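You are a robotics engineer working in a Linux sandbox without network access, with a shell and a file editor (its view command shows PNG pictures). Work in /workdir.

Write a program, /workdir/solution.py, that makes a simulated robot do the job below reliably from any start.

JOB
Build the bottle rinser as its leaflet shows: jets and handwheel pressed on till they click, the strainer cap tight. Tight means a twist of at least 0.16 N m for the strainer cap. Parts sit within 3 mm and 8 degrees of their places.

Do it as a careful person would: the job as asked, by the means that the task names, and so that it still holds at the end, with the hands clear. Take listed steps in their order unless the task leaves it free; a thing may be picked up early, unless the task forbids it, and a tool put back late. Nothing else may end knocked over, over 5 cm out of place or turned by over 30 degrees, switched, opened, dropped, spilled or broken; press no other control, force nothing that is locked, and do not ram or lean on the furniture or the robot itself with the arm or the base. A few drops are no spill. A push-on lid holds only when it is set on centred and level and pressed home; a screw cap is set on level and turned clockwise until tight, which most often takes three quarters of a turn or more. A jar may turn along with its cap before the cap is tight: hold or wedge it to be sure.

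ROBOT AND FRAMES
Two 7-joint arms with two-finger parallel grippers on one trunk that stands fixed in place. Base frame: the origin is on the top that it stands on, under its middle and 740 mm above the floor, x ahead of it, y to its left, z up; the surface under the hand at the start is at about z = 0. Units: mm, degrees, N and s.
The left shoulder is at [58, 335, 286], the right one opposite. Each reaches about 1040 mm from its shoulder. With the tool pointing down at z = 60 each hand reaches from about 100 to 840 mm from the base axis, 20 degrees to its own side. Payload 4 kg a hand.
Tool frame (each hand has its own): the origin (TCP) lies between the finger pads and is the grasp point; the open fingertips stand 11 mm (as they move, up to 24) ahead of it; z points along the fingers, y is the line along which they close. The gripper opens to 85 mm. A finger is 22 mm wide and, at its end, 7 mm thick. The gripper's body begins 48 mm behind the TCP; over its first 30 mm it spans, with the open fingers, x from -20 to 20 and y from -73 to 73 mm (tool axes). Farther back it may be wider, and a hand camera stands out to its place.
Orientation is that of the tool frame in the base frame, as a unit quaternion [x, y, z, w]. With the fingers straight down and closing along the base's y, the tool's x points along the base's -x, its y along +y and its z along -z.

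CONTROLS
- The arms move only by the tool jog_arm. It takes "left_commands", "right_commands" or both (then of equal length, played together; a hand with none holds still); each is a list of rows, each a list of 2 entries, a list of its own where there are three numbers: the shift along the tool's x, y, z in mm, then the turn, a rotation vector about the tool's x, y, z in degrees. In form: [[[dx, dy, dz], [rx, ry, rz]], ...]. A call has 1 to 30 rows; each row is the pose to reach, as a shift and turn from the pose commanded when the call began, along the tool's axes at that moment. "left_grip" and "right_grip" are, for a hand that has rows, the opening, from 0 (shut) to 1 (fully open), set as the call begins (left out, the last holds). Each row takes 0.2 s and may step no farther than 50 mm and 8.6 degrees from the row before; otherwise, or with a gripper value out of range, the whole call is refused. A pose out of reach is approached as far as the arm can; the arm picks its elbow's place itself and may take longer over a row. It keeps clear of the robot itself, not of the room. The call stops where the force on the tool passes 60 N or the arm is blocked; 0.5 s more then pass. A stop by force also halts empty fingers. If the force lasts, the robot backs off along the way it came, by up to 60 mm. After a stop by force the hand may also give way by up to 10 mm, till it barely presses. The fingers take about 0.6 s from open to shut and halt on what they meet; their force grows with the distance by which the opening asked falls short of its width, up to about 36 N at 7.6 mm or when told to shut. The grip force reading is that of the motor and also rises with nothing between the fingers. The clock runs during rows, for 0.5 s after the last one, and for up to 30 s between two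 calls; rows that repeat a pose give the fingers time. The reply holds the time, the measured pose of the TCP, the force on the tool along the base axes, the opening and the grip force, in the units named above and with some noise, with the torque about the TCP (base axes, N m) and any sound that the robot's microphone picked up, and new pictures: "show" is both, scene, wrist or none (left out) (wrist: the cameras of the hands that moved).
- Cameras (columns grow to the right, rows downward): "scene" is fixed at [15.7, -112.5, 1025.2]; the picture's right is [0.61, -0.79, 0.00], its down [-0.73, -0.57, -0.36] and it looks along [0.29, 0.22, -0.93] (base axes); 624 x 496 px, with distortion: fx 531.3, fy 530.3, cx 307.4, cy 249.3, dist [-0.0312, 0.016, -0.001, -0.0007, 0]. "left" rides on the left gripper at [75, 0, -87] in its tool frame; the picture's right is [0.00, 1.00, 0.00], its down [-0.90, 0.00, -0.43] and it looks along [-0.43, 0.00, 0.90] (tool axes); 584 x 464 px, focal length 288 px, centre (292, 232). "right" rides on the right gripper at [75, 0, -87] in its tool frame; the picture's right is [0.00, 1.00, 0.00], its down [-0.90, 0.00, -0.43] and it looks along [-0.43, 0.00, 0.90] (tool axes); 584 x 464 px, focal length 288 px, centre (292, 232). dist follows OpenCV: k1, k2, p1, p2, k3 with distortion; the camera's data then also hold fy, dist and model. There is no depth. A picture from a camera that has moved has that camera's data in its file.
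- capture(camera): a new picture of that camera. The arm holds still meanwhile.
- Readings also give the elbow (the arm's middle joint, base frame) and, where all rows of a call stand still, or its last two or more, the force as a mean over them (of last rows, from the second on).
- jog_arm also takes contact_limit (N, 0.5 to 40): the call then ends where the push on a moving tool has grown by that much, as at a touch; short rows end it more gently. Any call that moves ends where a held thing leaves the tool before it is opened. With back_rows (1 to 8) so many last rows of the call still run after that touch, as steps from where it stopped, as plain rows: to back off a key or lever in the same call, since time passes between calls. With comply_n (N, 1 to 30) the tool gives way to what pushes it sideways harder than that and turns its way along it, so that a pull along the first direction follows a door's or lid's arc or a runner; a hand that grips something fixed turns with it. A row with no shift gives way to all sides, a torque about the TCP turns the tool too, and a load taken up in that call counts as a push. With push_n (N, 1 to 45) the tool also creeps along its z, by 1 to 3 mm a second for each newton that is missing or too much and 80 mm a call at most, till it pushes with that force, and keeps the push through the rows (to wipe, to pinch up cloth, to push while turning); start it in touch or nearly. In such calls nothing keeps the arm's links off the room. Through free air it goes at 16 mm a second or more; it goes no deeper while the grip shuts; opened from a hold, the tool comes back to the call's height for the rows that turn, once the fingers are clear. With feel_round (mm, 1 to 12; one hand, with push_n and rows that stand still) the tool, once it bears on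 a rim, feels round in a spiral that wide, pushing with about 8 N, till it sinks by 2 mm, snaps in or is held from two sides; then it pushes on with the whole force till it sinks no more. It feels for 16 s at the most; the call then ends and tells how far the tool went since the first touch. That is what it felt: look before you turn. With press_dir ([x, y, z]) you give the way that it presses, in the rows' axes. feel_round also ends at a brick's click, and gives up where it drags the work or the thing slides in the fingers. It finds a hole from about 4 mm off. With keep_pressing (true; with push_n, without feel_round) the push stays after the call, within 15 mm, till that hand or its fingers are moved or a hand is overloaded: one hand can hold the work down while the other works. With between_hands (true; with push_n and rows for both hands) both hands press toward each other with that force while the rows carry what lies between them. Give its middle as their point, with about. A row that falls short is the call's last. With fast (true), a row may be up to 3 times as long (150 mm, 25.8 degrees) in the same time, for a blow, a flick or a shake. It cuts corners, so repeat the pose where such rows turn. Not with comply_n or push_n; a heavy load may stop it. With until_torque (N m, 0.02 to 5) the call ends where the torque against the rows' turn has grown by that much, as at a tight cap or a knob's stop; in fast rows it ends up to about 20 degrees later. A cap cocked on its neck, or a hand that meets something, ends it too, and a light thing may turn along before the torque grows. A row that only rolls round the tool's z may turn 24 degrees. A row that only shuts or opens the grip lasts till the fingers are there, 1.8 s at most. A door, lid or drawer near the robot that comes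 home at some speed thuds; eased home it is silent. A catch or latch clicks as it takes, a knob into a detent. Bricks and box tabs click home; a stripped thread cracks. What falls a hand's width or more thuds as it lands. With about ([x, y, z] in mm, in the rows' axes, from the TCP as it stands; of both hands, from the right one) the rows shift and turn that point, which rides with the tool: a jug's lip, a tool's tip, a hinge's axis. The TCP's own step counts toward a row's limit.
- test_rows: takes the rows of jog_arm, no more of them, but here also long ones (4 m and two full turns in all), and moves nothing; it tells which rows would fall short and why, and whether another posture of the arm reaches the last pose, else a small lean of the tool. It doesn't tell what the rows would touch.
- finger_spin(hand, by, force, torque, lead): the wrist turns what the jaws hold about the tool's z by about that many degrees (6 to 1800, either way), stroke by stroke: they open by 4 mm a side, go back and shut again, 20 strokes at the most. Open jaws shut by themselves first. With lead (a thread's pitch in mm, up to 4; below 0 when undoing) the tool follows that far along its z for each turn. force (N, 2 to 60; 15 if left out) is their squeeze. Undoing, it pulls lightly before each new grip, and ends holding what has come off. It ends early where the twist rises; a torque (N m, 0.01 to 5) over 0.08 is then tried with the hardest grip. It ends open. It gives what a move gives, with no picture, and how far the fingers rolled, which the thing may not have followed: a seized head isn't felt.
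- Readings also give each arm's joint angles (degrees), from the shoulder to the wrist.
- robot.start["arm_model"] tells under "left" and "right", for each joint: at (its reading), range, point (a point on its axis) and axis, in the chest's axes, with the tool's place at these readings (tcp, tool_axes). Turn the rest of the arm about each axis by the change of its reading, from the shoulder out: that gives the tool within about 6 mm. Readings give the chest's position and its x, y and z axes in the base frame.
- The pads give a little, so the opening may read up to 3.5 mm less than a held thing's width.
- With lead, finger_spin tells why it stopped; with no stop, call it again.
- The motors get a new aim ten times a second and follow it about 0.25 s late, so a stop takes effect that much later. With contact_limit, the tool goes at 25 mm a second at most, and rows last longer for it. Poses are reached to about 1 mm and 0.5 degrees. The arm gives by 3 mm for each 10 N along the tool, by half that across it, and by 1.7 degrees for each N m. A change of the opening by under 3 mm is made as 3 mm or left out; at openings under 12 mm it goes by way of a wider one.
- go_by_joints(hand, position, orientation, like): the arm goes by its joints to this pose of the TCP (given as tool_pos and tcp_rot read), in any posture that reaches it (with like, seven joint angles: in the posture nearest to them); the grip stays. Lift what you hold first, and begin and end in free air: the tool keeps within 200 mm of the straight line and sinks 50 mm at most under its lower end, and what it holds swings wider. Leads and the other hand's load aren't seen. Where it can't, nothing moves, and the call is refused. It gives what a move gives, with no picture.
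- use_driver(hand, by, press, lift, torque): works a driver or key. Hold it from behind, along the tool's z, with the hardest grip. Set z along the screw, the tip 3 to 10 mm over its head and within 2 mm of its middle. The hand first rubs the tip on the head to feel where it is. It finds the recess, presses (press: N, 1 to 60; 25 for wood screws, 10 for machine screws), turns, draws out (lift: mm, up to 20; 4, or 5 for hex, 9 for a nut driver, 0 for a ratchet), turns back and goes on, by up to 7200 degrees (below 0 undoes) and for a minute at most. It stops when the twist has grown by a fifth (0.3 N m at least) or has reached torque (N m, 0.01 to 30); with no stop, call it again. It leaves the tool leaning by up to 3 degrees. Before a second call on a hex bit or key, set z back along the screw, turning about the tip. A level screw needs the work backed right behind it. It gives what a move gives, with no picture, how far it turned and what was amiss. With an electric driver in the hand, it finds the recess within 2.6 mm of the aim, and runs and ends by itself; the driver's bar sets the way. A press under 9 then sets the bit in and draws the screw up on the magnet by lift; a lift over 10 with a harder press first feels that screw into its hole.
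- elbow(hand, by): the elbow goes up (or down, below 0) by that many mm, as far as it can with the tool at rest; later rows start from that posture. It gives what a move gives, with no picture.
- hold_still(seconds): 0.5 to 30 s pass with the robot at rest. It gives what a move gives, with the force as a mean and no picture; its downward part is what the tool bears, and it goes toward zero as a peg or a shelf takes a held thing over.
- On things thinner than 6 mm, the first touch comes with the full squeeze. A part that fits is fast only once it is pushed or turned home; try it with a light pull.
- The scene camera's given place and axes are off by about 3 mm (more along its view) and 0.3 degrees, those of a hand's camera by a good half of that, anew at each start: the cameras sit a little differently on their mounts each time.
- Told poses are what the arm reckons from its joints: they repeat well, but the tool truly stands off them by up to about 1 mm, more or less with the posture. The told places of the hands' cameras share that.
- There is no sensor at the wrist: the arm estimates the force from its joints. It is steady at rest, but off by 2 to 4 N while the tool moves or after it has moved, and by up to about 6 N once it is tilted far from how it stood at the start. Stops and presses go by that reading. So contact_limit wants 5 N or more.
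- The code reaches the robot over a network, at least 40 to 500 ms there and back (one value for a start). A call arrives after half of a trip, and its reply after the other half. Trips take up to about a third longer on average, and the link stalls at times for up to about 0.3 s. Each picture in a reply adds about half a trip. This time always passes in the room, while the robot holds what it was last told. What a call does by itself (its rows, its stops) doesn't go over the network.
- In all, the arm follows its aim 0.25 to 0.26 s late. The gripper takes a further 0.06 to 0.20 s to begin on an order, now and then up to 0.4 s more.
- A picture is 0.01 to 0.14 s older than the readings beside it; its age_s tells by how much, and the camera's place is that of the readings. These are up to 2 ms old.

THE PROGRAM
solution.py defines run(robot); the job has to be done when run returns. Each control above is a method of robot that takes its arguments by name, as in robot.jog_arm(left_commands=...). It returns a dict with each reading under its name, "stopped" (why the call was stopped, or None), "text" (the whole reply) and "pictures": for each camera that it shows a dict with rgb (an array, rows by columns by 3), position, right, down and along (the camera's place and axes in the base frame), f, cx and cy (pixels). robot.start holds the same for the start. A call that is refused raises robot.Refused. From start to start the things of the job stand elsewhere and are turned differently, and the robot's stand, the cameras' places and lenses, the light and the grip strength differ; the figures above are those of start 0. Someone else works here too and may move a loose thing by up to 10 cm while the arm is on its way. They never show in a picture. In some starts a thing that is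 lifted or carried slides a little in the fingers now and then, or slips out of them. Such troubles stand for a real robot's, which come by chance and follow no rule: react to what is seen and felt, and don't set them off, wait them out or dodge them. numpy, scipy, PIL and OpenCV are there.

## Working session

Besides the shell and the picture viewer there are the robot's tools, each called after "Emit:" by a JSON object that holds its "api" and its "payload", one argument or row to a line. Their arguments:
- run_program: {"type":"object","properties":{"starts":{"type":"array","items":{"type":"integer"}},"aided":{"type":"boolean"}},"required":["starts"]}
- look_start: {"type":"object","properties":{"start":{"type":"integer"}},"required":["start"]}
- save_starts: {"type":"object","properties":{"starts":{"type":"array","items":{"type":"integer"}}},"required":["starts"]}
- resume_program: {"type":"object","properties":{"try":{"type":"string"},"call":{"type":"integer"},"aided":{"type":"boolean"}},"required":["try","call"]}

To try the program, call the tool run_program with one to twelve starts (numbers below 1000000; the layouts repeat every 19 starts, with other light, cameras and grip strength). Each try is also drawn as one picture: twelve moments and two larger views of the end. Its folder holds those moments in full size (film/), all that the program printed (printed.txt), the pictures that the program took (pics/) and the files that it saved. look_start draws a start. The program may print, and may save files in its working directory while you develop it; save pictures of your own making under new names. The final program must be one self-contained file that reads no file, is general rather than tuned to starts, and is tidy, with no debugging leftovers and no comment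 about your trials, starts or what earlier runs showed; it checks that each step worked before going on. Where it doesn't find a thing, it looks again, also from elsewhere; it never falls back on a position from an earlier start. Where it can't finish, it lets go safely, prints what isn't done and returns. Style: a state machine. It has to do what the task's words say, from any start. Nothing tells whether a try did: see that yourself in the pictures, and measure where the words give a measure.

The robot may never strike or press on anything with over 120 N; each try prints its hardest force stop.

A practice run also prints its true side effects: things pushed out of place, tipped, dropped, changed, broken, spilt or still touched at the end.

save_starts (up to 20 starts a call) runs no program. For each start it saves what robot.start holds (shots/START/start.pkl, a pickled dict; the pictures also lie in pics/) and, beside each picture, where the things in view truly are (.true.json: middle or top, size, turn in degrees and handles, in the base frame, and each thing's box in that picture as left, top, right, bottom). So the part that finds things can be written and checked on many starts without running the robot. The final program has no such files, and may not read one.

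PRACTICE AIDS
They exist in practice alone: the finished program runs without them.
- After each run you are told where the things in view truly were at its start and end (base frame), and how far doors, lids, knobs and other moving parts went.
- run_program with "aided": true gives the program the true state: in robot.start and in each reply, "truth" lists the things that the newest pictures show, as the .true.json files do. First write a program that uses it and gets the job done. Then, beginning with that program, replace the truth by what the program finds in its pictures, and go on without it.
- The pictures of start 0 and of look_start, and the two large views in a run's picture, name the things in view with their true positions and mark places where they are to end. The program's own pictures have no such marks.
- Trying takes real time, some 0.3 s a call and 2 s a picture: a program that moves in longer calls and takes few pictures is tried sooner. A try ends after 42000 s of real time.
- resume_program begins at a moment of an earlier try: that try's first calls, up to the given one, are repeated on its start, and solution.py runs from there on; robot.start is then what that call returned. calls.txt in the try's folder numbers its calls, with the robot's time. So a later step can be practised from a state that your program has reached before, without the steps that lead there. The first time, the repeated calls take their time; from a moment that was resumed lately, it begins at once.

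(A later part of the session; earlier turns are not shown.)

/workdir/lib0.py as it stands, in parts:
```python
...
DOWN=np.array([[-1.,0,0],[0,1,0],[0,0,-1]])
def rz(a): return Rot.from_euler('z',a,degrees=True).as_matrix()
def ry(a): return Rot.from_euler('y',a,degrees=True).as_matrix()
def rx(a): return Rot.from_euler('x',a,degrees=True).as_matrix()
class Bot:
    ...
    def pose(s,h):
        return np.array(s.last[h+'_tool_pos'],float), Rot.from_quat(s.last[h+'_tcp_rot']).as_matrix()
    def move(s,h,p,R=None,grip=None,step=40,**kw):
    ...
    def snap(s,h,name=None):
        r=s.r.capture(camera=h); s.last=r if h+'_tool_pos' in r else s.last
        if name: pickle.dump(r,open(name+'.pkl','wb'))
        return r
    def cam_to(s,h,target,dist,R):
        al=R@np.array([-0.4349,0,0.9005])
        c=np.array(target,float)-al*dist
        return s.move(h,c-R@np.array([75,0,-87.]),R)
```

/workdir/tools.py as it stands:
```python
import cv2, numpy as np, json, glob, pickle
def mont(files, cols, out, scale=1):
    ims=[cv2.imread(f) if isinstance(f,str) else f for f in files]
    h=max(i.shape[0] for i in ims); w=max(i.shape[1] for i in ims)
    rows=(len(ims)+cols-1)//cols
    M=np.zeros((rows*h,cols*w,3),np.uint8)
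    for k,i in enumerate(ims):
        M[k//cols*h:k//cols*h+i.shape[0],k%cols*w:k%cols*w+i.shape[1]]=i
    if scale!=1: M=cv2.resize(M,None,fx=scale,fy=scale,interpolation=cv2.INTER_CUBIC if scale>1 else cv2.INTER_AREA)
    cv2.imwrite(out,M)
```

View /workdir/tmp/a.png

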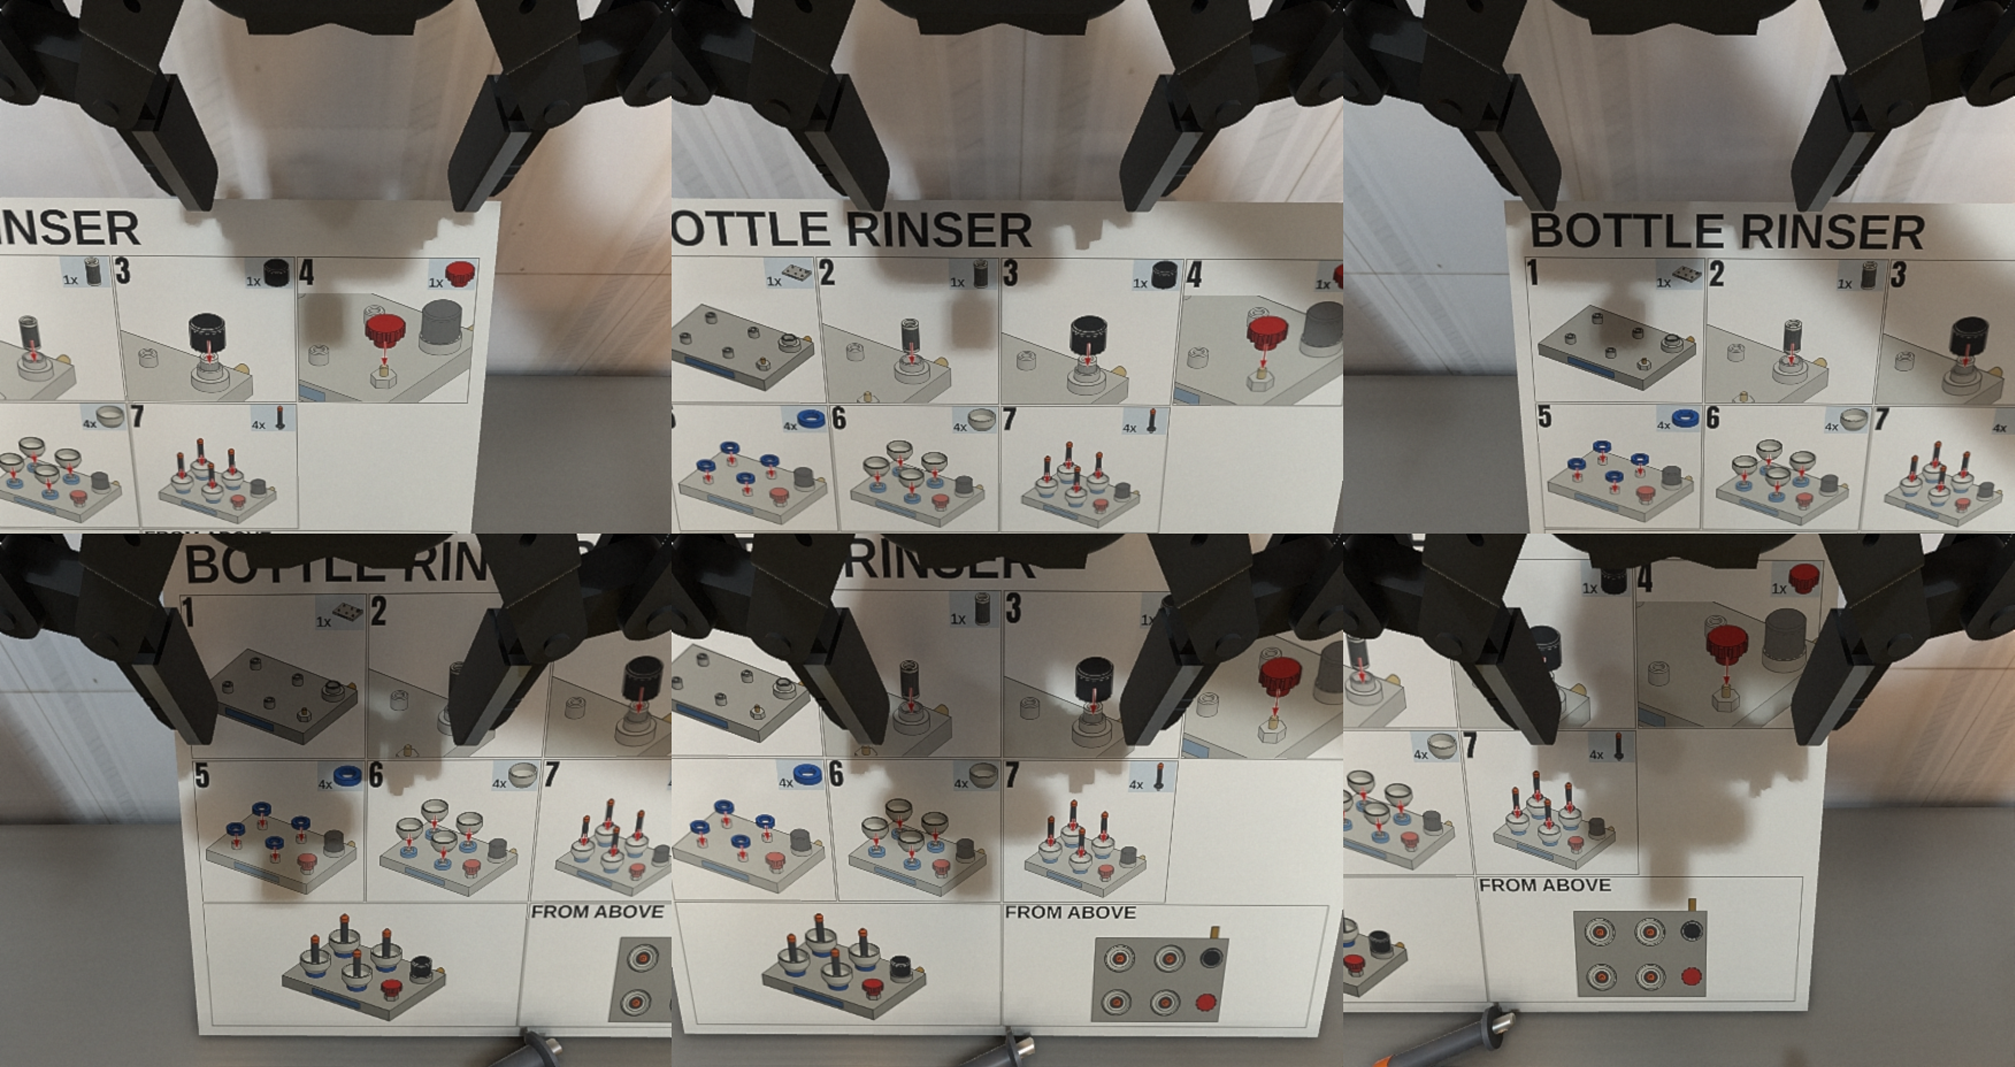

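View /workdir/tmp/b.png

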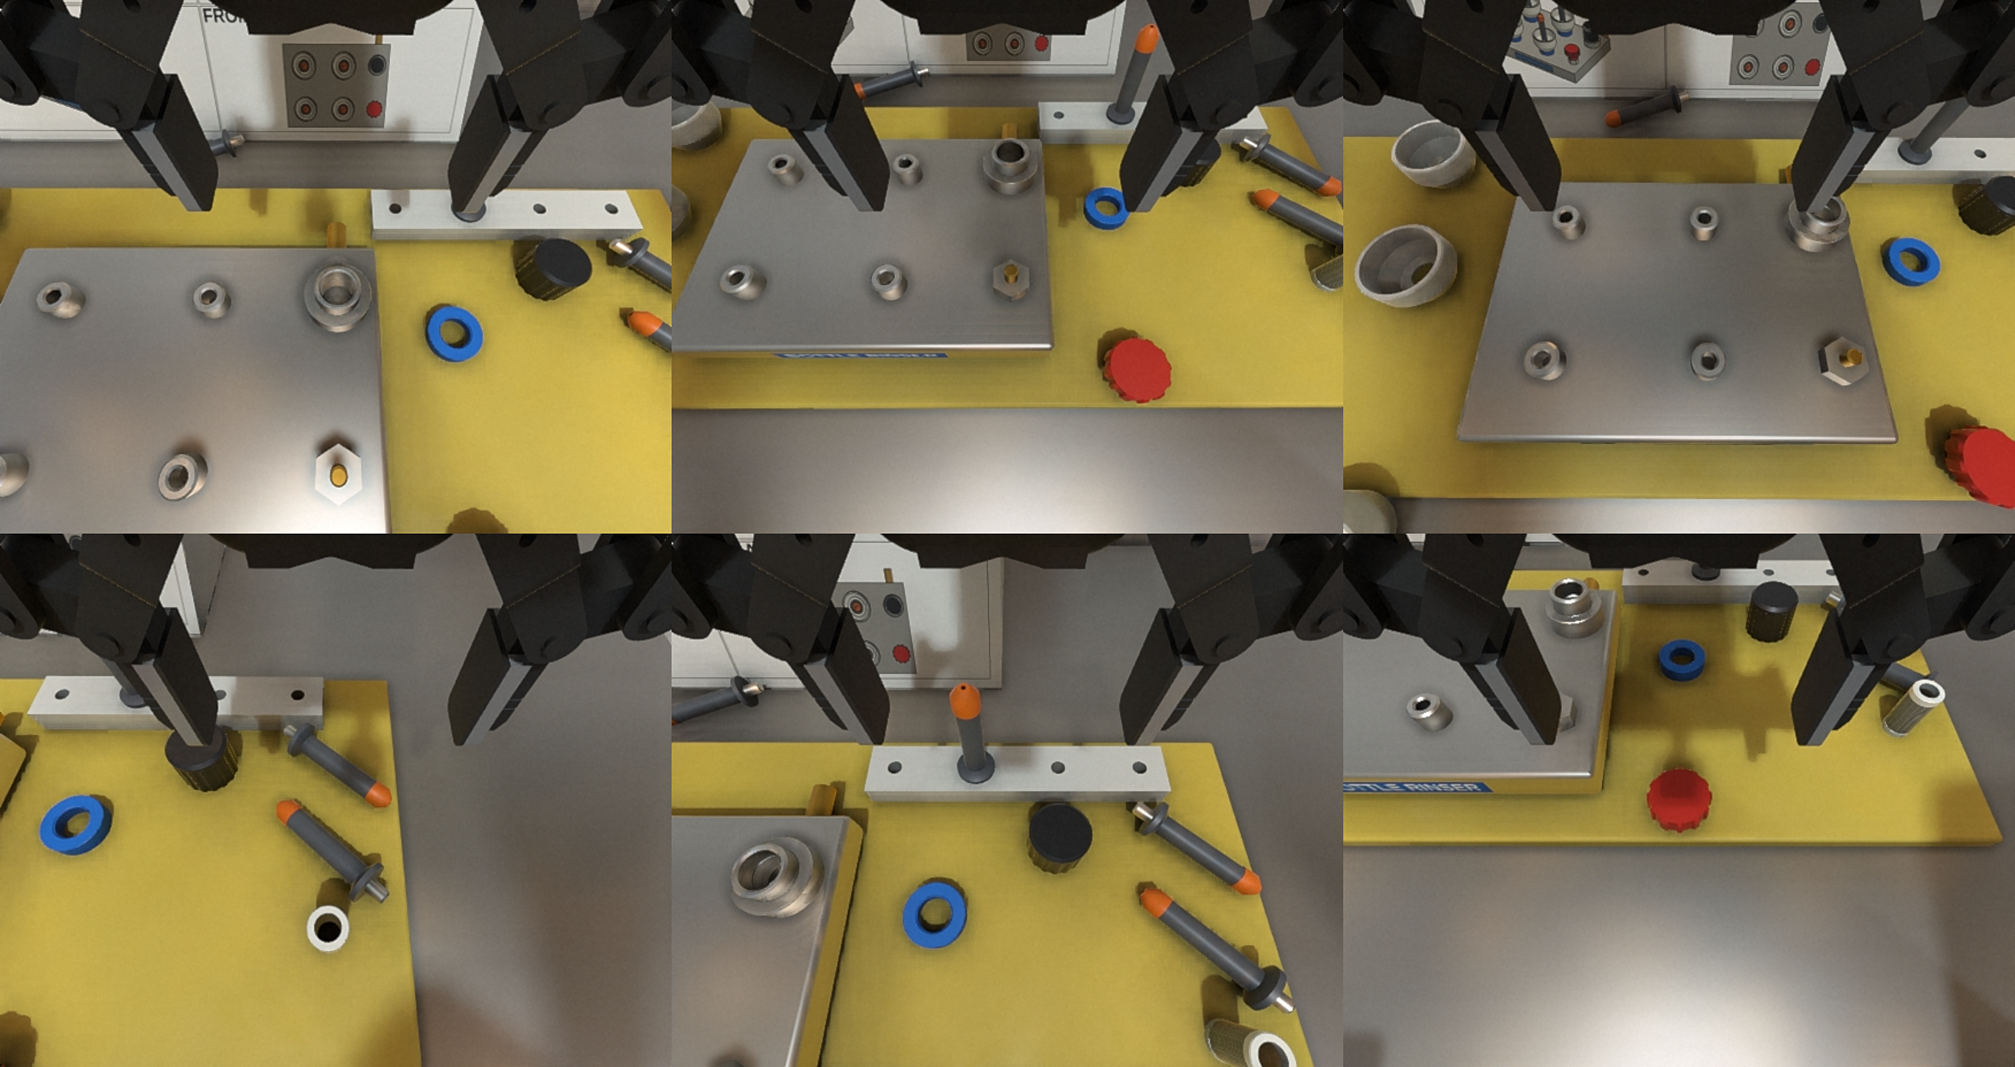

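```bash
cd /workdir; python3 -c "
from tools import *
seen=set()
for f in sorted(glob.glob('runs/002_start0/*.pkl')):
    r=pickle.load(open(f,'rb'))
    T=r['truth']
    for t in (T if isinstance(T,list) else T['things']):
        if t['name'] not in seen: print(t); seen.add(t['name'])
print({k:v for k,v in r['pictures']['right'].items() if k!='rgb'})
for i in (16,18):
  for c in ['scene','left','right']:
    for t in json.load(open(f'shots/{i}/pics/000_{c}.true.json'))['things']:
        if t['name'] not in seen: print(t); seen.add(t['name'])
fs=sorted(glob.glob('runs/002_start0/pics/*right.png'))
ims=[cv2.imread(f)[::-1,::-1] for f in fs]
def cr(i,x,y,w=60,s=6): return cv2.resize(ims[i][y-w:y+w,x-w:x+w],None,fx=s,fy=s,interpolation=cv2.INTER_CUBIC)
mont([cr(7,294,403,55,5),cr(7,294,258,55,5),cr(8,294,244,55,5),cr(9,436,314,55,5),cr(12,500,150,55,5),cr(11,470,370,55,5),cr(6,333,120,55,5),cr(5,205,140,55,5),cr(13,292,232,55,5)],3,'tmp/a.png')
"
```

```text
{'name': 'cup seal', 'centre': [249.0, 340.0, 17.0], 'size': [34.0, 34.0, 9.0], 'yaw': 168.0, 'tilt': 0, 'foot_top_z': [12.0, 21.0]}
{'name': 'neck cone', 'centre': [199.0, 167.0, 20.0], 'size': [52.0, 52.0, 28.0], 'yaw': -79.0, 'tilt': 23, 'foot_top_z': [-5.0, 44.0]}
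{'name': 'mesh strainer', 'centre': [299.0, -308.0, 29.0], 'size': [18.0, 18.0, 34.0], 'yaw': 36.0, 'tilt': 0, 'foot_top_z': [12.0, 46.0]}
{'name': 'spray jet', 'centre': [514.0, 29.0, 10.0], 'size': [24.0, 24.0, 80.0], 'yaw': -159.0, 'tilt': 95, 'foot_top_z': [-8.0, 27.0]}
{'name': 'strainer cap', 'centre': [398.0, -231.0, 26.0], 'size': [35.0, 35.0, 28.0], 'yaw': -105.0, 'tilt': 0, 'foot_top_z': [12.0, 40.0]}
{'name': 'valve handwheel', 'centre': [236.0, -160.0, 23.0], 'size': [36.0, 36.0, 22.0], 'yaw': -74.0, 'tilt': 0, 'foot_top_z': [12.0, 34.0]}
{'name': 'rinser leaflet', 'centre': [631.0, 13.0, 133.0], 'size': [420.0, 193.0, 265.0], 'yaw': -90.0, 'tilt': 0, 'foot_top_z': [0.0, 265.0]}
{'name': 'rinser base', 'centre': [338.0, 0.0, 36.0], 'size': [226.0, 186.0, 48.0], 'yaw': -90.0, 'tilt': 0, 'foot_top_z': [12.0, 60.0]}
{'name': 'yellow parts board', 'centre': [347.0, 0.0, 14.0], 'size': [700.0, 260.0, 28.0], 'yaw': -90.0, 'tilt': 0, 'foot_top_z': [0.0, 28.0]}
{'position': array([ 338.5, -251.2,  167.3]), 'right': array([-1.    ,  0.0066, -0.0047]), 'down': array([-1.000e-04,  5.657e-01,  8.247e-01]), 'along': array([ 0.0081,  0.8246, -0.5657]), 'f': 288.0, 'cx': 292.0, 'cy': 232.0, 'age_s': 0.102}
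```

View /workdir/tmp/a.png

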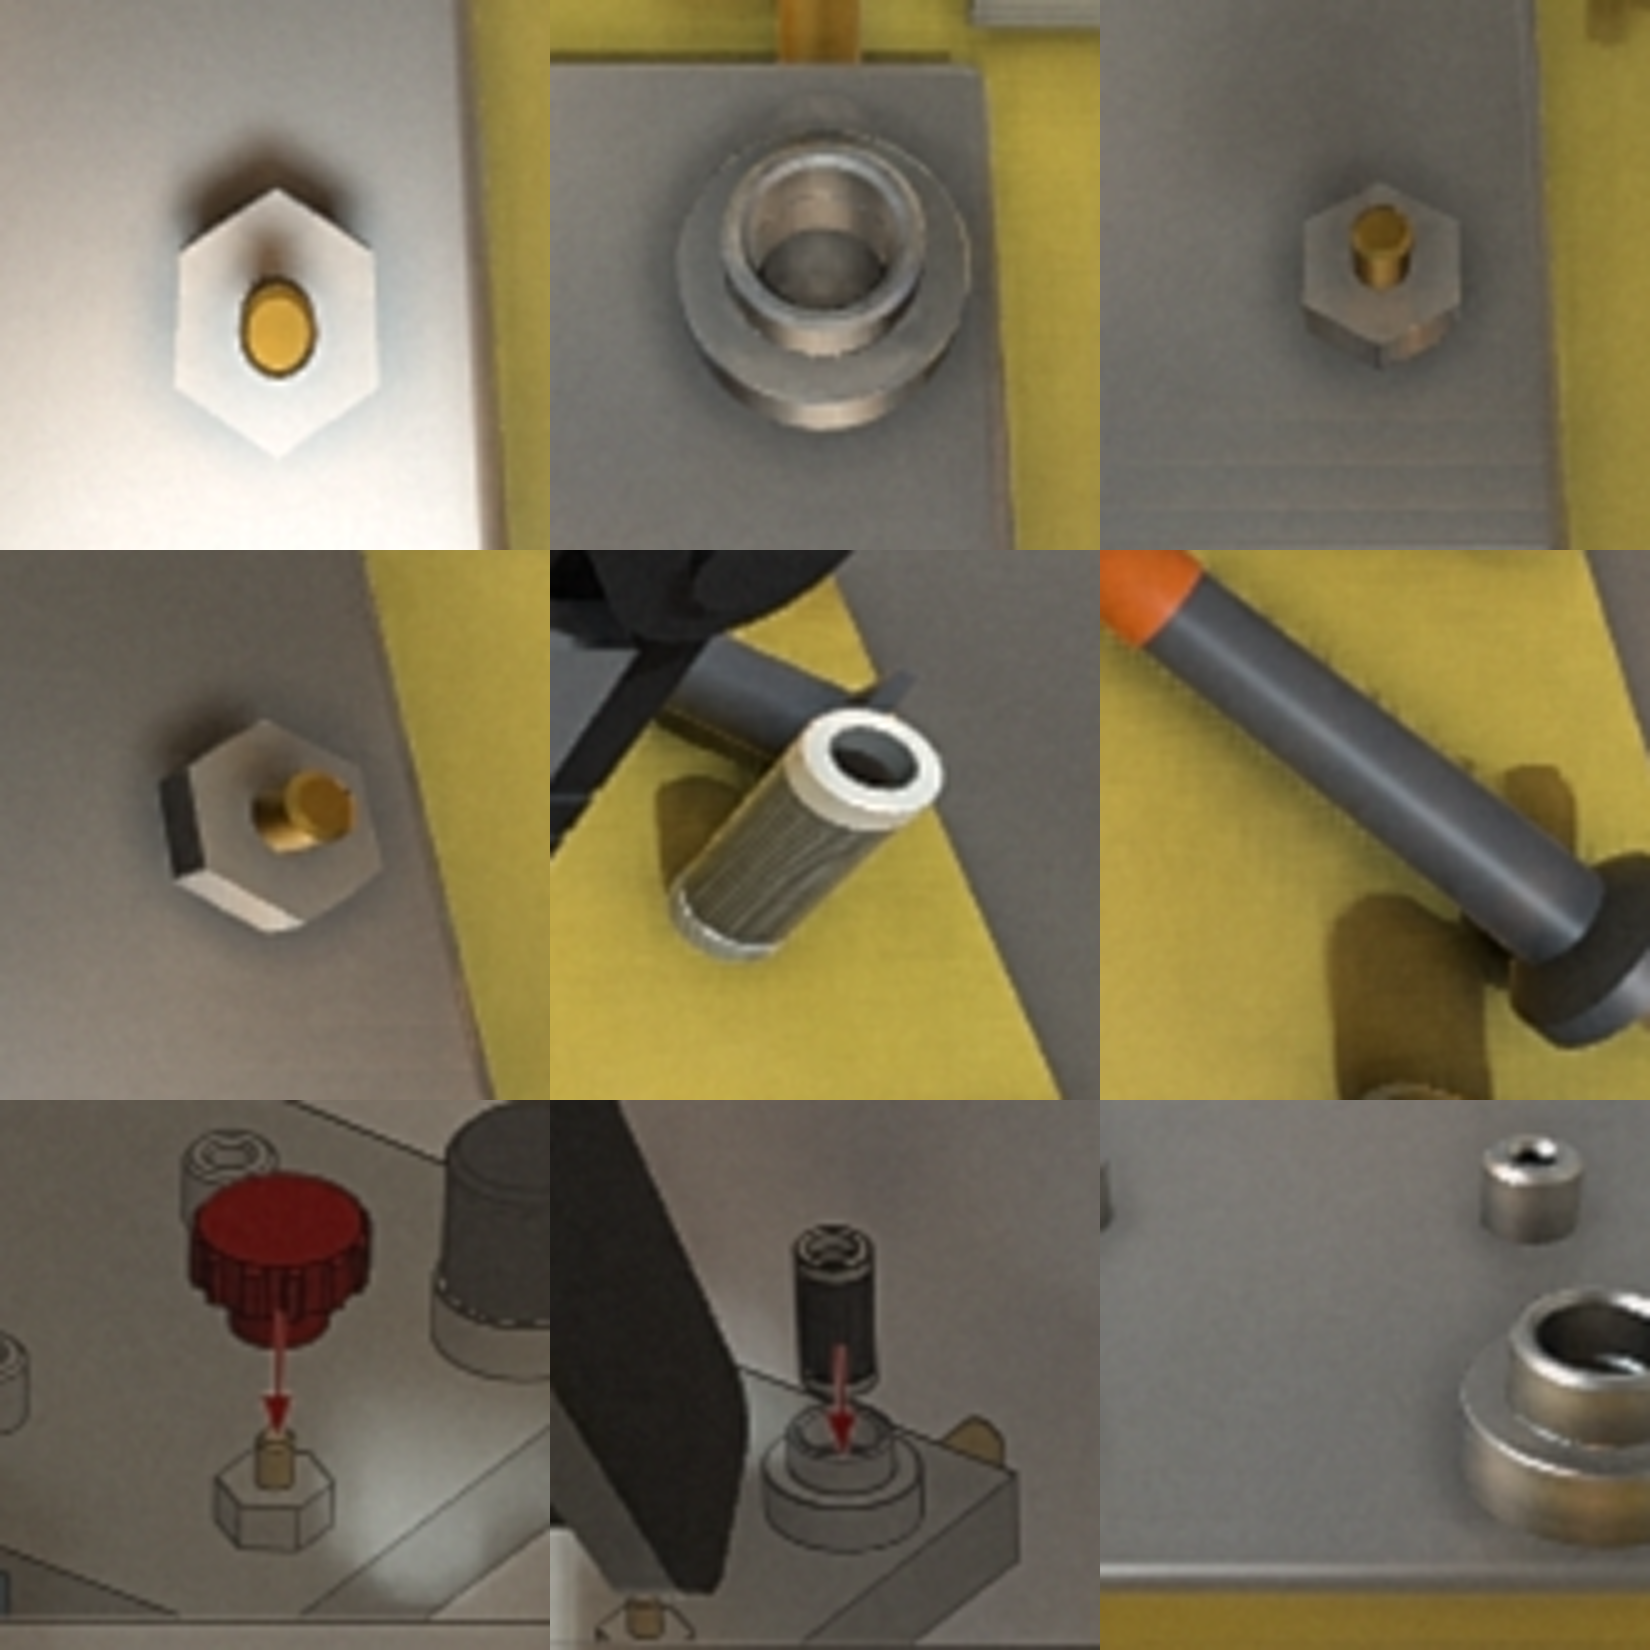

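```bash
cd /workdir
cat lib0.py > solution.py; cat >> solution.py <<'E'
def tip(w): return 11+np.sqrt(57.5**2-(w/2-5.7)**2)-44
def run(robot):
    b=Bot(robot)
    b.move('left',[400,330,330],DOWN)
    b.move('right',[380,-100,250],DOWN)
    k=0
    for t,d,yaw,pit in [([340,0,45],260,0,20),([385,-85,50],170,0,0),([385,-85,50],170,60,-10),([385,-85,50],170,120,-10),([295,-85,50],170,120,-10),([295,-85,50],170,60,-10),([295,-85,50],170,0,-10),([295,-20,45],170,0,-10),([385,-20,45],170,0,20),([385,70,45],170,0,0),([295,70,45],170,60,0),([340,0,45],230,90,-30),([340,0,45],230,0,-20)]:
        R=rz(yaw)@ry(pit)@DOWN
        al=R@np.array([-0.4349,0,0.9005])
        tt=np.array(t)+R@np.array([0.9,0,0.43])*-d*0.3
        r=b.cam_to('right',tt,d,R)
        print(r['right_tool_pos'],r['right_joint angles'],r['stopped'])
        b.snap('right',f'base{k}'); k+=1
    b.move('right',[380,-150,250],DOWN)
    # side camera
    Rl=rz(-90)@ry(-60)@DOWN
    al=Rl@np.array([-0.4349,0,0.9005])
    show=np.array([380,20,230.])
    b.move('left',[380,260,330],Rl)
    b.move('left',show+[0,175,25]-Rl@np.array([75,0,-87.]),Rl)
    print(b.last['text'])
    for name,c,w,depth,yaw in [('wheel',[236,-160,34],36,9,0),('strainer',[299,-308,46],18,12,0),('cap',[398,-231,40],35,14,30),('seal',[357,-162,21],34,7.5,0),('jet',[445,-182,97],12,30,0)]:
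        R=rz(yaw)@DOWN
        z=c[2]-depth+tip(w)
        b.move('right',[c[0],c[1],200],R,grip=(w+20)/85)
        b.move('right',[c[0],c[1],z+30],R)
        b.move('right',[c[0],c[1],z],R)
        b.snap('right',name+'_pre')
        r=b.move('right',[c[0],c[1],z],R,grip=0)
        r=robot.hold_still(seconds=0.5); b.last=r
        print(name,r['text'])
        b.move('right',[c[0],c[1],200],R)
        b.move('right',show,rz(90)@DOWN)
        b.snap('right',name+'_own')
        b.snap('left',name+'_side')
        b.move('right',show,rx(45)@rz(90)@DOWN)
        b.snap('left',name+'_under')
        b.move('right',show,DOWN)
        b.snap('left',name+'_side2')
        b.move('right',[c[0],c[1],200],R)
        b.move('right',[c[0],c[1],z+20],R)
        b.move('right',[c[0],c[1],z+0.5],R,contact_limit=8)
        b.move('right',b.pose('right')[0],R,grip=(w+20)/85)
        b.move('right',[c[0],c[1],200],R)
    b.move('right',show,DOWN,grip=1)
    b.snap('left','open_side2')
    b.move('right',show+[0,-80,-60],DOWN)
    b.snap('left','open_far')
    b.move('right',show+[0,-80,-60],rz(90)@DOWN)
    b.snap('left','open_far90')
    b.move('right',show+[0,-80,-60],rz(90)@DOWN,grip=0.3)
    b.snap('left','half_far90')
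E
```

```text
(no output)
```

Emit:
{"api": "run_program", "payload": {
  "starts": [0],
  "aided": true
}}

```text
start 0: the program ran to its end; ended at 169 s after 134 calls; force stops 0; side effects: work shirt is still touched; picture: runs/003_start0/film.png
truly, at the start (base frame, mm): cup seal middle [249.0, 340.0, 17.0], turned 168.0 degrees; neck cone middle [199.0, 167.0, 20.0], turned -79.0 degrees; cup seal middle [332.0, 367.0, 5.0], turned -138.0 degrees; neck cone middle [345.0, 173.0, 26.0], turned -90.0 degrees; cup seal middle [142.0, 293.0, 5.0], turned 113.0 degrees; neck cone middle [439.0, 308.0, 26.0], turned 117.0 degrees; cup seal middle [357.0, -162.0, 17.0], turned -90.0 degrees; neck cone middle [439.0, 185.0, 26.0], turned -19.0 degrees; mesh strainer middle [299.0, -308.0, 29.0], turned 36.0 degrees; spray jet middle [514.0, 29.0, 10.0], turned -159.0 degrees; spray jet middle [445.0, -182.0, 57.0], turned -90.0 degrees; spray jet middle [394.0, -312.0, 22.0], turned -128.0 degrees; spray jet middle [342.0, -307.0, 22.0], turned 46.0 degrees; strainer cap middle [398.0, -231.0, 26.0], turned -105.0 degrees; valve handwheel middle [236.0, -160.0, 23.0], turned -74.0 degrees; rinser leaflet middle [631.0, 13.0, 133.0], turned -90.0 degrees
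truly, at the end (base frame, mm): cup seal middle [249.0, 340.0, 17.0], turned 168.0 degrees; neck cone middle [199.0, 167.0, 20.0], turned -79.0 degrees; cup seal middle [332.0, 367.0, 5.0], turned -138.0 degrees; neck cone middle [345.0, 173.0, 26.0], turned -90.0 degrees; cup seal middle [142.0, 293.0, 5.0], turned 113.0 degrees; neck cone middle [439.0, 308.0, 26.0], turned 118.0 degrees; cup seal middle [357.0, -162.0, 17.0], turned -90.0 degrees; neck cone middle [439.0, 185.0, 26.0], turned -19.0 degrees; mesh strainer middle [298.0, -308.0, 29.0], turned 36.0 degrees; spray jet middle [514.0, 29.0, 10.0], turned -159.0 degrees; spray jet middle [445.0, -182.0, 57.0], turned -91.0 degrees; spray jet middle [383.0, -303.0, 22.0], turned 149.0 degrees; spray jet middle [342.0, -308.0, 22.0], turned 19.0 degrees; strainer cap middle [398.0, -232.0, 26.0], turned -105.0 degrees; valve handwheel middle [235.0, -160.0, 23.0], turned -75.0 degrees; rinser base middle [338.0, 0.0, 36.0], turned -90.0 degrees
78.2]
right_elbow: [365.0, -613.8, 346.0]
chest position: [0.1, 0.1, 285.8]
chest axes: [[1.0, 0.0, 0.0], [0.0, 1.0, 0.0], [0.0, 0.0, 1.0]]
cap t: 94.3
left_tool_pos: [379.2, 82.6, 276.7]
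left_tcp_rot: [0.613, 0.612, -0.352, 0.354]
left_ft_force: [-0.5, 0.8, 1.5]
left_mean force: [-0.42, 0.95, 1.29]
left_ft_torque: [-0.06, 0.12, 0.14]
left_gripper_width: 85.2
left_grip_force: 0.0
left_joint angles: [-22.9, 107.8, -150.4, 124.6, 78.6, 89.8, 172.2]
left_elbow: [423.2, 502.2, 159.9]
right_tool_pos: [398.1, -230.8, 49.8]
right_tcp_rot: [-0.259, 0.966, 0.0, 0.001]
right_ft_force: [-1.5, 0.6, 2.6]
right_mean force: [-1.46, 0.59, 2.76]
right_ft_torque: [-0.13, -0.17, -0.11]
right_gripper_width: 34.8
right_grip_force: 35.9
right_joint angles: [-29.6, 80.5, -94.1, 122.1, 79.9, 88.4, 117.3]
right_elbow: [414.0, -544.9, 362.1]
chest position: [0.1, 0.1, 285.8]
chest axes: [[1.0, 0.0, 0.0], [0.0, 1.0, 0.0], [0.0, 0.0, 1.0]]
seal t: 118.8
left_tool_pos: [379.2, 82.6, 276.8]
left_tcp_rot: [0.613, 0.612, -0.352, 0.354]
left_ft_force: [-0.3, 0.9, 1.2]
left_mean force: [-0.56, 0.89, 1.26]
left_ft_torque: [-0.11, 0.14, 0.12]
left_gripper_width: 85.2
left_grip_force: 0.1
left_joint angles: [-22.9, 107.8, -150.4, 124.6, 78.6, 89.8, 172.2]
left_elbow: [422.8, 501.8, 160.0]
right_tool_pos: [357.4, -162.3, 37.9]
right_tcp_rot: [0.003, 1.0, 0.001, 0.003]
right_ft_force: [-1.0, 0.5, 2.9]
right_mean force: [-1.06, 0.53, 2.99]
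right_ft_torque: [-0.34, -0.17, -0.18]
right_gripper_width: 23.6
right_grip_force: 32.2
right_joint angles: [-16.9, 71.1, -83.3, 124.8, 78.2, 74.1, 74.6]
right_elbow: [436.2, -456.2, 428.0]
chest position: [0.1, 0.1, 285.8]
chest axes: [[1.0, 0.0, 0.0], [0.0, 1.0, 0.0], [0.0, 0.0, 1.0]]
jet t: 142.8
left_tool_pos: [379.2, 82.6, 276.7]
left_tcp_rot: [0.613, 0.612, -0.352, 0.354]
left_ft_force: [-0.7, 0.9, 1.3]
left_mean force: [-0.61, 0.86, 1.2]
left_ft_torque: [-0.08, 0.11, 0.17]
left_gripper_width: 85.2
left_grip_force: 0.1
left_joint angles: [-22.9, 107.8, -150.3, 124.6, 78.6, 89.7, 172.2]
left_elbow: [423.0, 502.0, 160.0]
right_tool_pos: [445.4, -181.6, 91.6]
right_tcp_rot: [-0.004, 1.0, -0.003, -0.001]
right_ft_force: [-2.0, 3.0, -0.3]
right_mean force: [-2.05, 2.98, -0.3]
right_ft_torque: [-0.71, -0.16, -0.06]
right_gripper_width: 13.6
right_grip_force: 36.2
right_joint angles: [-22.2, 74.7, -93.7, 108.6, 74.3, 88.8, 93.8]
right_elbow: [430.0, -493.9, 403.0]
chest position: [0.1, 0.1, 285.8]
chest axes: [[1.0, 0.0, 0.0], [0.0, 1.0, 0.0], [0.0, 0.0, 1.0]]
```

```bash
cd /workdir; cat >> tools.py <<'E'
def pic(f):
    r=pickle.load(open(f,'rb')); return list(r['pictures'].values())[0]
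def bgr(p): return np.ascontiguousarray(p['rgb'][:,:,::-1])
def proj(p,X):
    d=np.asarray(X,float)-p['position']; z=d@p['along']
    return np.stack([p['cx']+p['f']*(d@p['right'])/z,p['cy']+p['f']*(d@p['down'])/z],-1)
E
grep -E "^\[|^(wheel|strainer|cap|seal|jet)|right_gripper_w|right_grip_f" runs/003_start0/printed.txt; python3 -c "
from tools import *
ims=[]
for n in ['wheel','strainer','cap','seal','jet']:
    for v in ['own','side','under','side2']:
        im=bgr(pic(f'runs/003_start0/{n}_{v}.pkl'))[::-1,::-1]
        x,y=(292,150) if v=='own' else (292,255)
        ims.append(cv2.resize(im[y-80:y+100,x-90:x+90],None,fx=2.2,fy=2.2,interpolation=cv2.INTER_CUBIC))
mont([ims[j*4+i] for i in range(4) for j in range(5)],5,'tmp/a.png')
mont([bgr(pic(f'runs/003_start0/{n}.pkl'))[::-1,::-1] for n in ['open_side2','open_far','open_far90','half_far90']],2,'tmp/b.png')
"
```

```text
[432.0, -0.0, 204.9] [13.2, 50.9, -48.5, 65.3, 19.4, 89.5, 124.6] None
[431.7, -84.6, 137.3] [4.3, 37.9, -45.3, 99.9, 31.7, 55.9, 118.0] None
[400.7, -58.3, 144.6] [-5.6, 38.9, -63.0, 110.9, 46.4, 47.7, 160.2] None
[376.1, -58.1, 144.4] [0.9, 95.1, -127.9, 108.8, 82.6, 117.4, 175.4] None
[279.0, -58.0, 144.9] [2.0, 86.4, -120.4, 120.6, 72.1, 103.9, 172.8] None
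[310.5, -58.5, 145.0] [-0.7, 77.2, -111.9, 122.4, 76.1, 97.0, 115.2] None
[326.5, -85.7, 144.7] [-1.0, 66.7, -101.9, 121.6, 72.6, 92.7, 57.4] None
[325.4, -19.6, 139.5] [8.9, 67.9, -97.3, 112.5, 74.9, 93.3, 57.8] None
[458.6, -19.4, 111.3] [3.8, 83.2, -98.0, 68.7, 66.5, 105.0, 102.7] None
[432.6, 69.7, 133.4] [14.3, 73.0, -90.5, 78.3, 73.7, 94.0, 86.7] None
[318.4, 110.7, 133.5] [23.7, 74.7, -95.4, 86.1, 74.8, 96.2, 128.7] None
[339.9, -43.3, 192.7] [-16.0, 84.5, -122.4, 123.7, 78.3, 85.2, 157.6] None
[323.2, 0.8, 198.8] [14.4, 55.4, -94.0, 110.4, 72.3, 92.8, 55.4] None
right_gripper_width: 85.2
right_grip_force: 0.0
wheel t: 44.0
right_gripper_width: 35.6
right_grip_force: 35.7
strainer t: 68.8
right_gripper_width: 17.6
right_grip_force: 35.6
cap t: 94.3
right_gripper_width: 34.8
right_grip_force: 35.9
seal t: 118.8
right_gripper_width: 23.6
right_grip_force: 32.2
jet t: 142.8
right_gripper_width: 13.6
right_grip_force: 36.2
```

View /workdir/tmp/a.png

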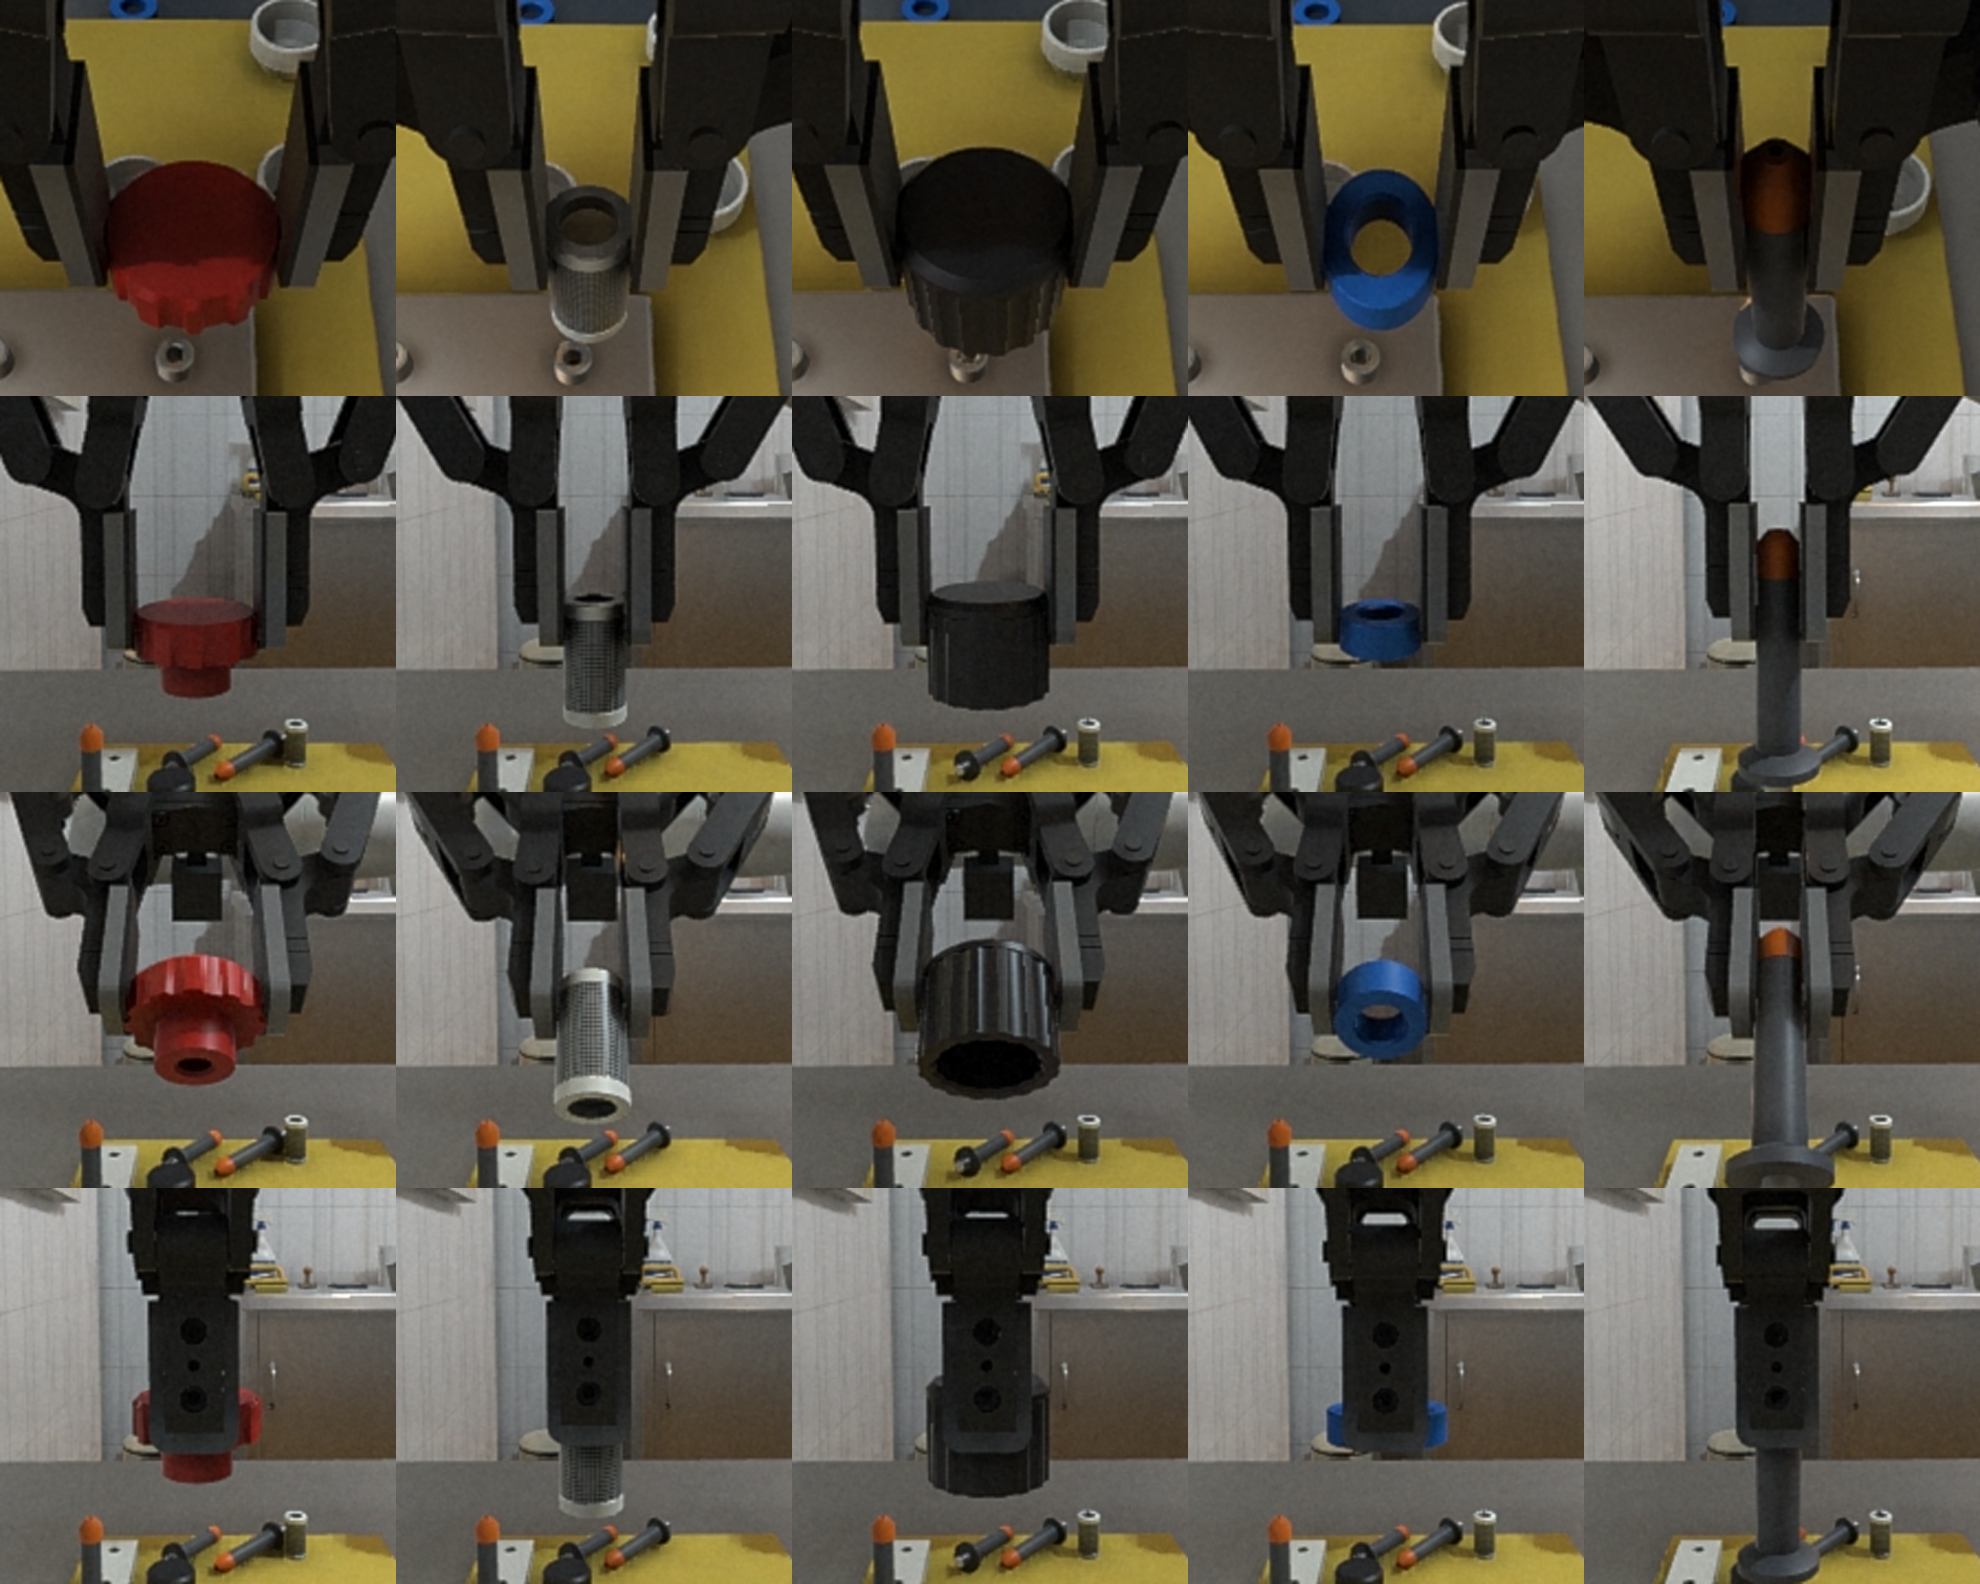

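View /workdir/tmp/b.png

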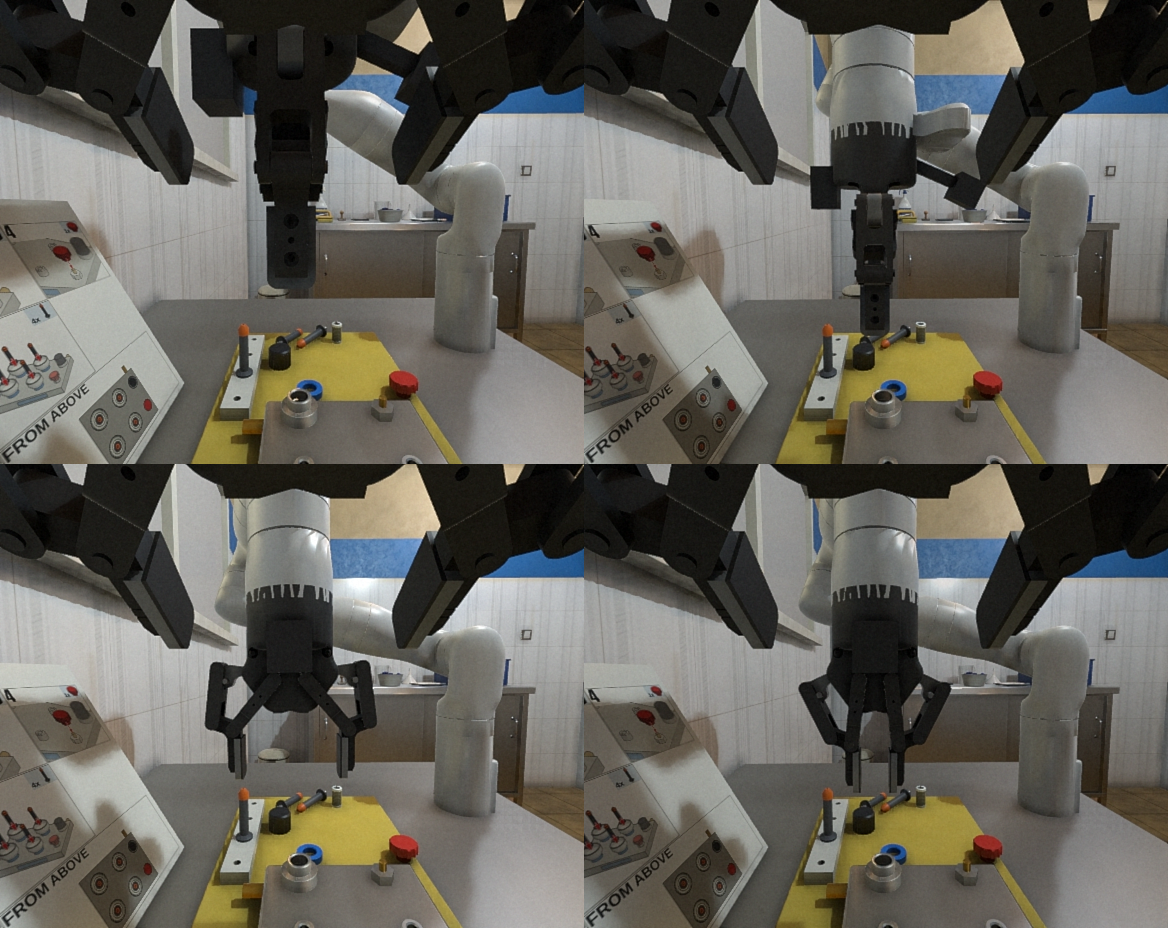

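```bash
cd /workdir; cat >> tools.py <<'E'
def rect(p,o,u,v,ur,vr,s,grid=10,gamma=1.0,lab=2):
    U,V=np.meshgrid(np.arange(ur[0],ur[1],1/s),np.arange(vr[1],vr[0],-1/s))
    X=np.array(o,float)+U[...,None]*np.array(u,float)+V[...,None]*np.array(v,float)
    q=proj(p,X).astype(np.float32)-0.5
    im=cv2.remap(bgr(p),q[...,0],q[...,1],cv2.INTER_CUBIC)
    im=(255*(im/255.)**gamma).astype(np.uint8)
    if grid:
        ov=im.copy()
        for g in range(int(np.ceil(ur[0]/grid))*grid,int(ur[1]),grid):
            x=int(round((g-ur[0])*s)); cv2.line(ov,(x,0),(x,im.shape[0]),(255,255,0),1)
            if g%(grid*lab)==0: cv2.putText(im,str(g),(x+1,12),0,0.42,(0,0,255),1); cv2.putText(ov,str(g),(x+1,12),0,0.42,(0,0,255),1)
        for g in range(int(np.ceil(vr[0]/grid))*grid,int(vr[1]),grid):
            y=int(round((vr[1]-g)*s)); cv2.line(ov,(0,y),(im.shape[1],y),(255,255,0),1)
            if g%(grid*lab)==0: cv2.putText(im,str(g),(1,y-1),0,0.42,(0,0,255),1); cv2.putText(ov,str(g),(1,y-1),0,0.42,(0,0,255),1)
        im=cv2.addWeighted(im,0.7,ov,0.3,0)
    return im
E
python3 -c "
from tools import *
D='runs/003_start0/'
o=[380,-60,170]
a=rect(pic(D+'open_far.pkl'),o,[-1,0,0],[0,0,1],(-80,120),(-30,240),3,gamma=0.55)
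b=rect(pic(D+'open_far90.pkl'),o,[-1,0,0],[0,0,1],(-100,100),(-30,240),3,gamma=0.55)
c=rect(pic(D+'half_far90.pkl'),o,[-1,0,0],[0,0,1],(-100,100),(-30,240),3,gamma=0.55)
mont([a,b,c],3,'tmp/a.png')
ims=[rect(pic(D+n+'_side.pkl'),[380,20,230],[-1,0,0],[0,0,1],(-25,25),(-80,20),7.5,grid=5,gamma=0.6) for n in ['wheel','strainer','cap','seal','jet']]
mont(ims,5,'tmp/b.png')
"
```

```text
(no output)
```

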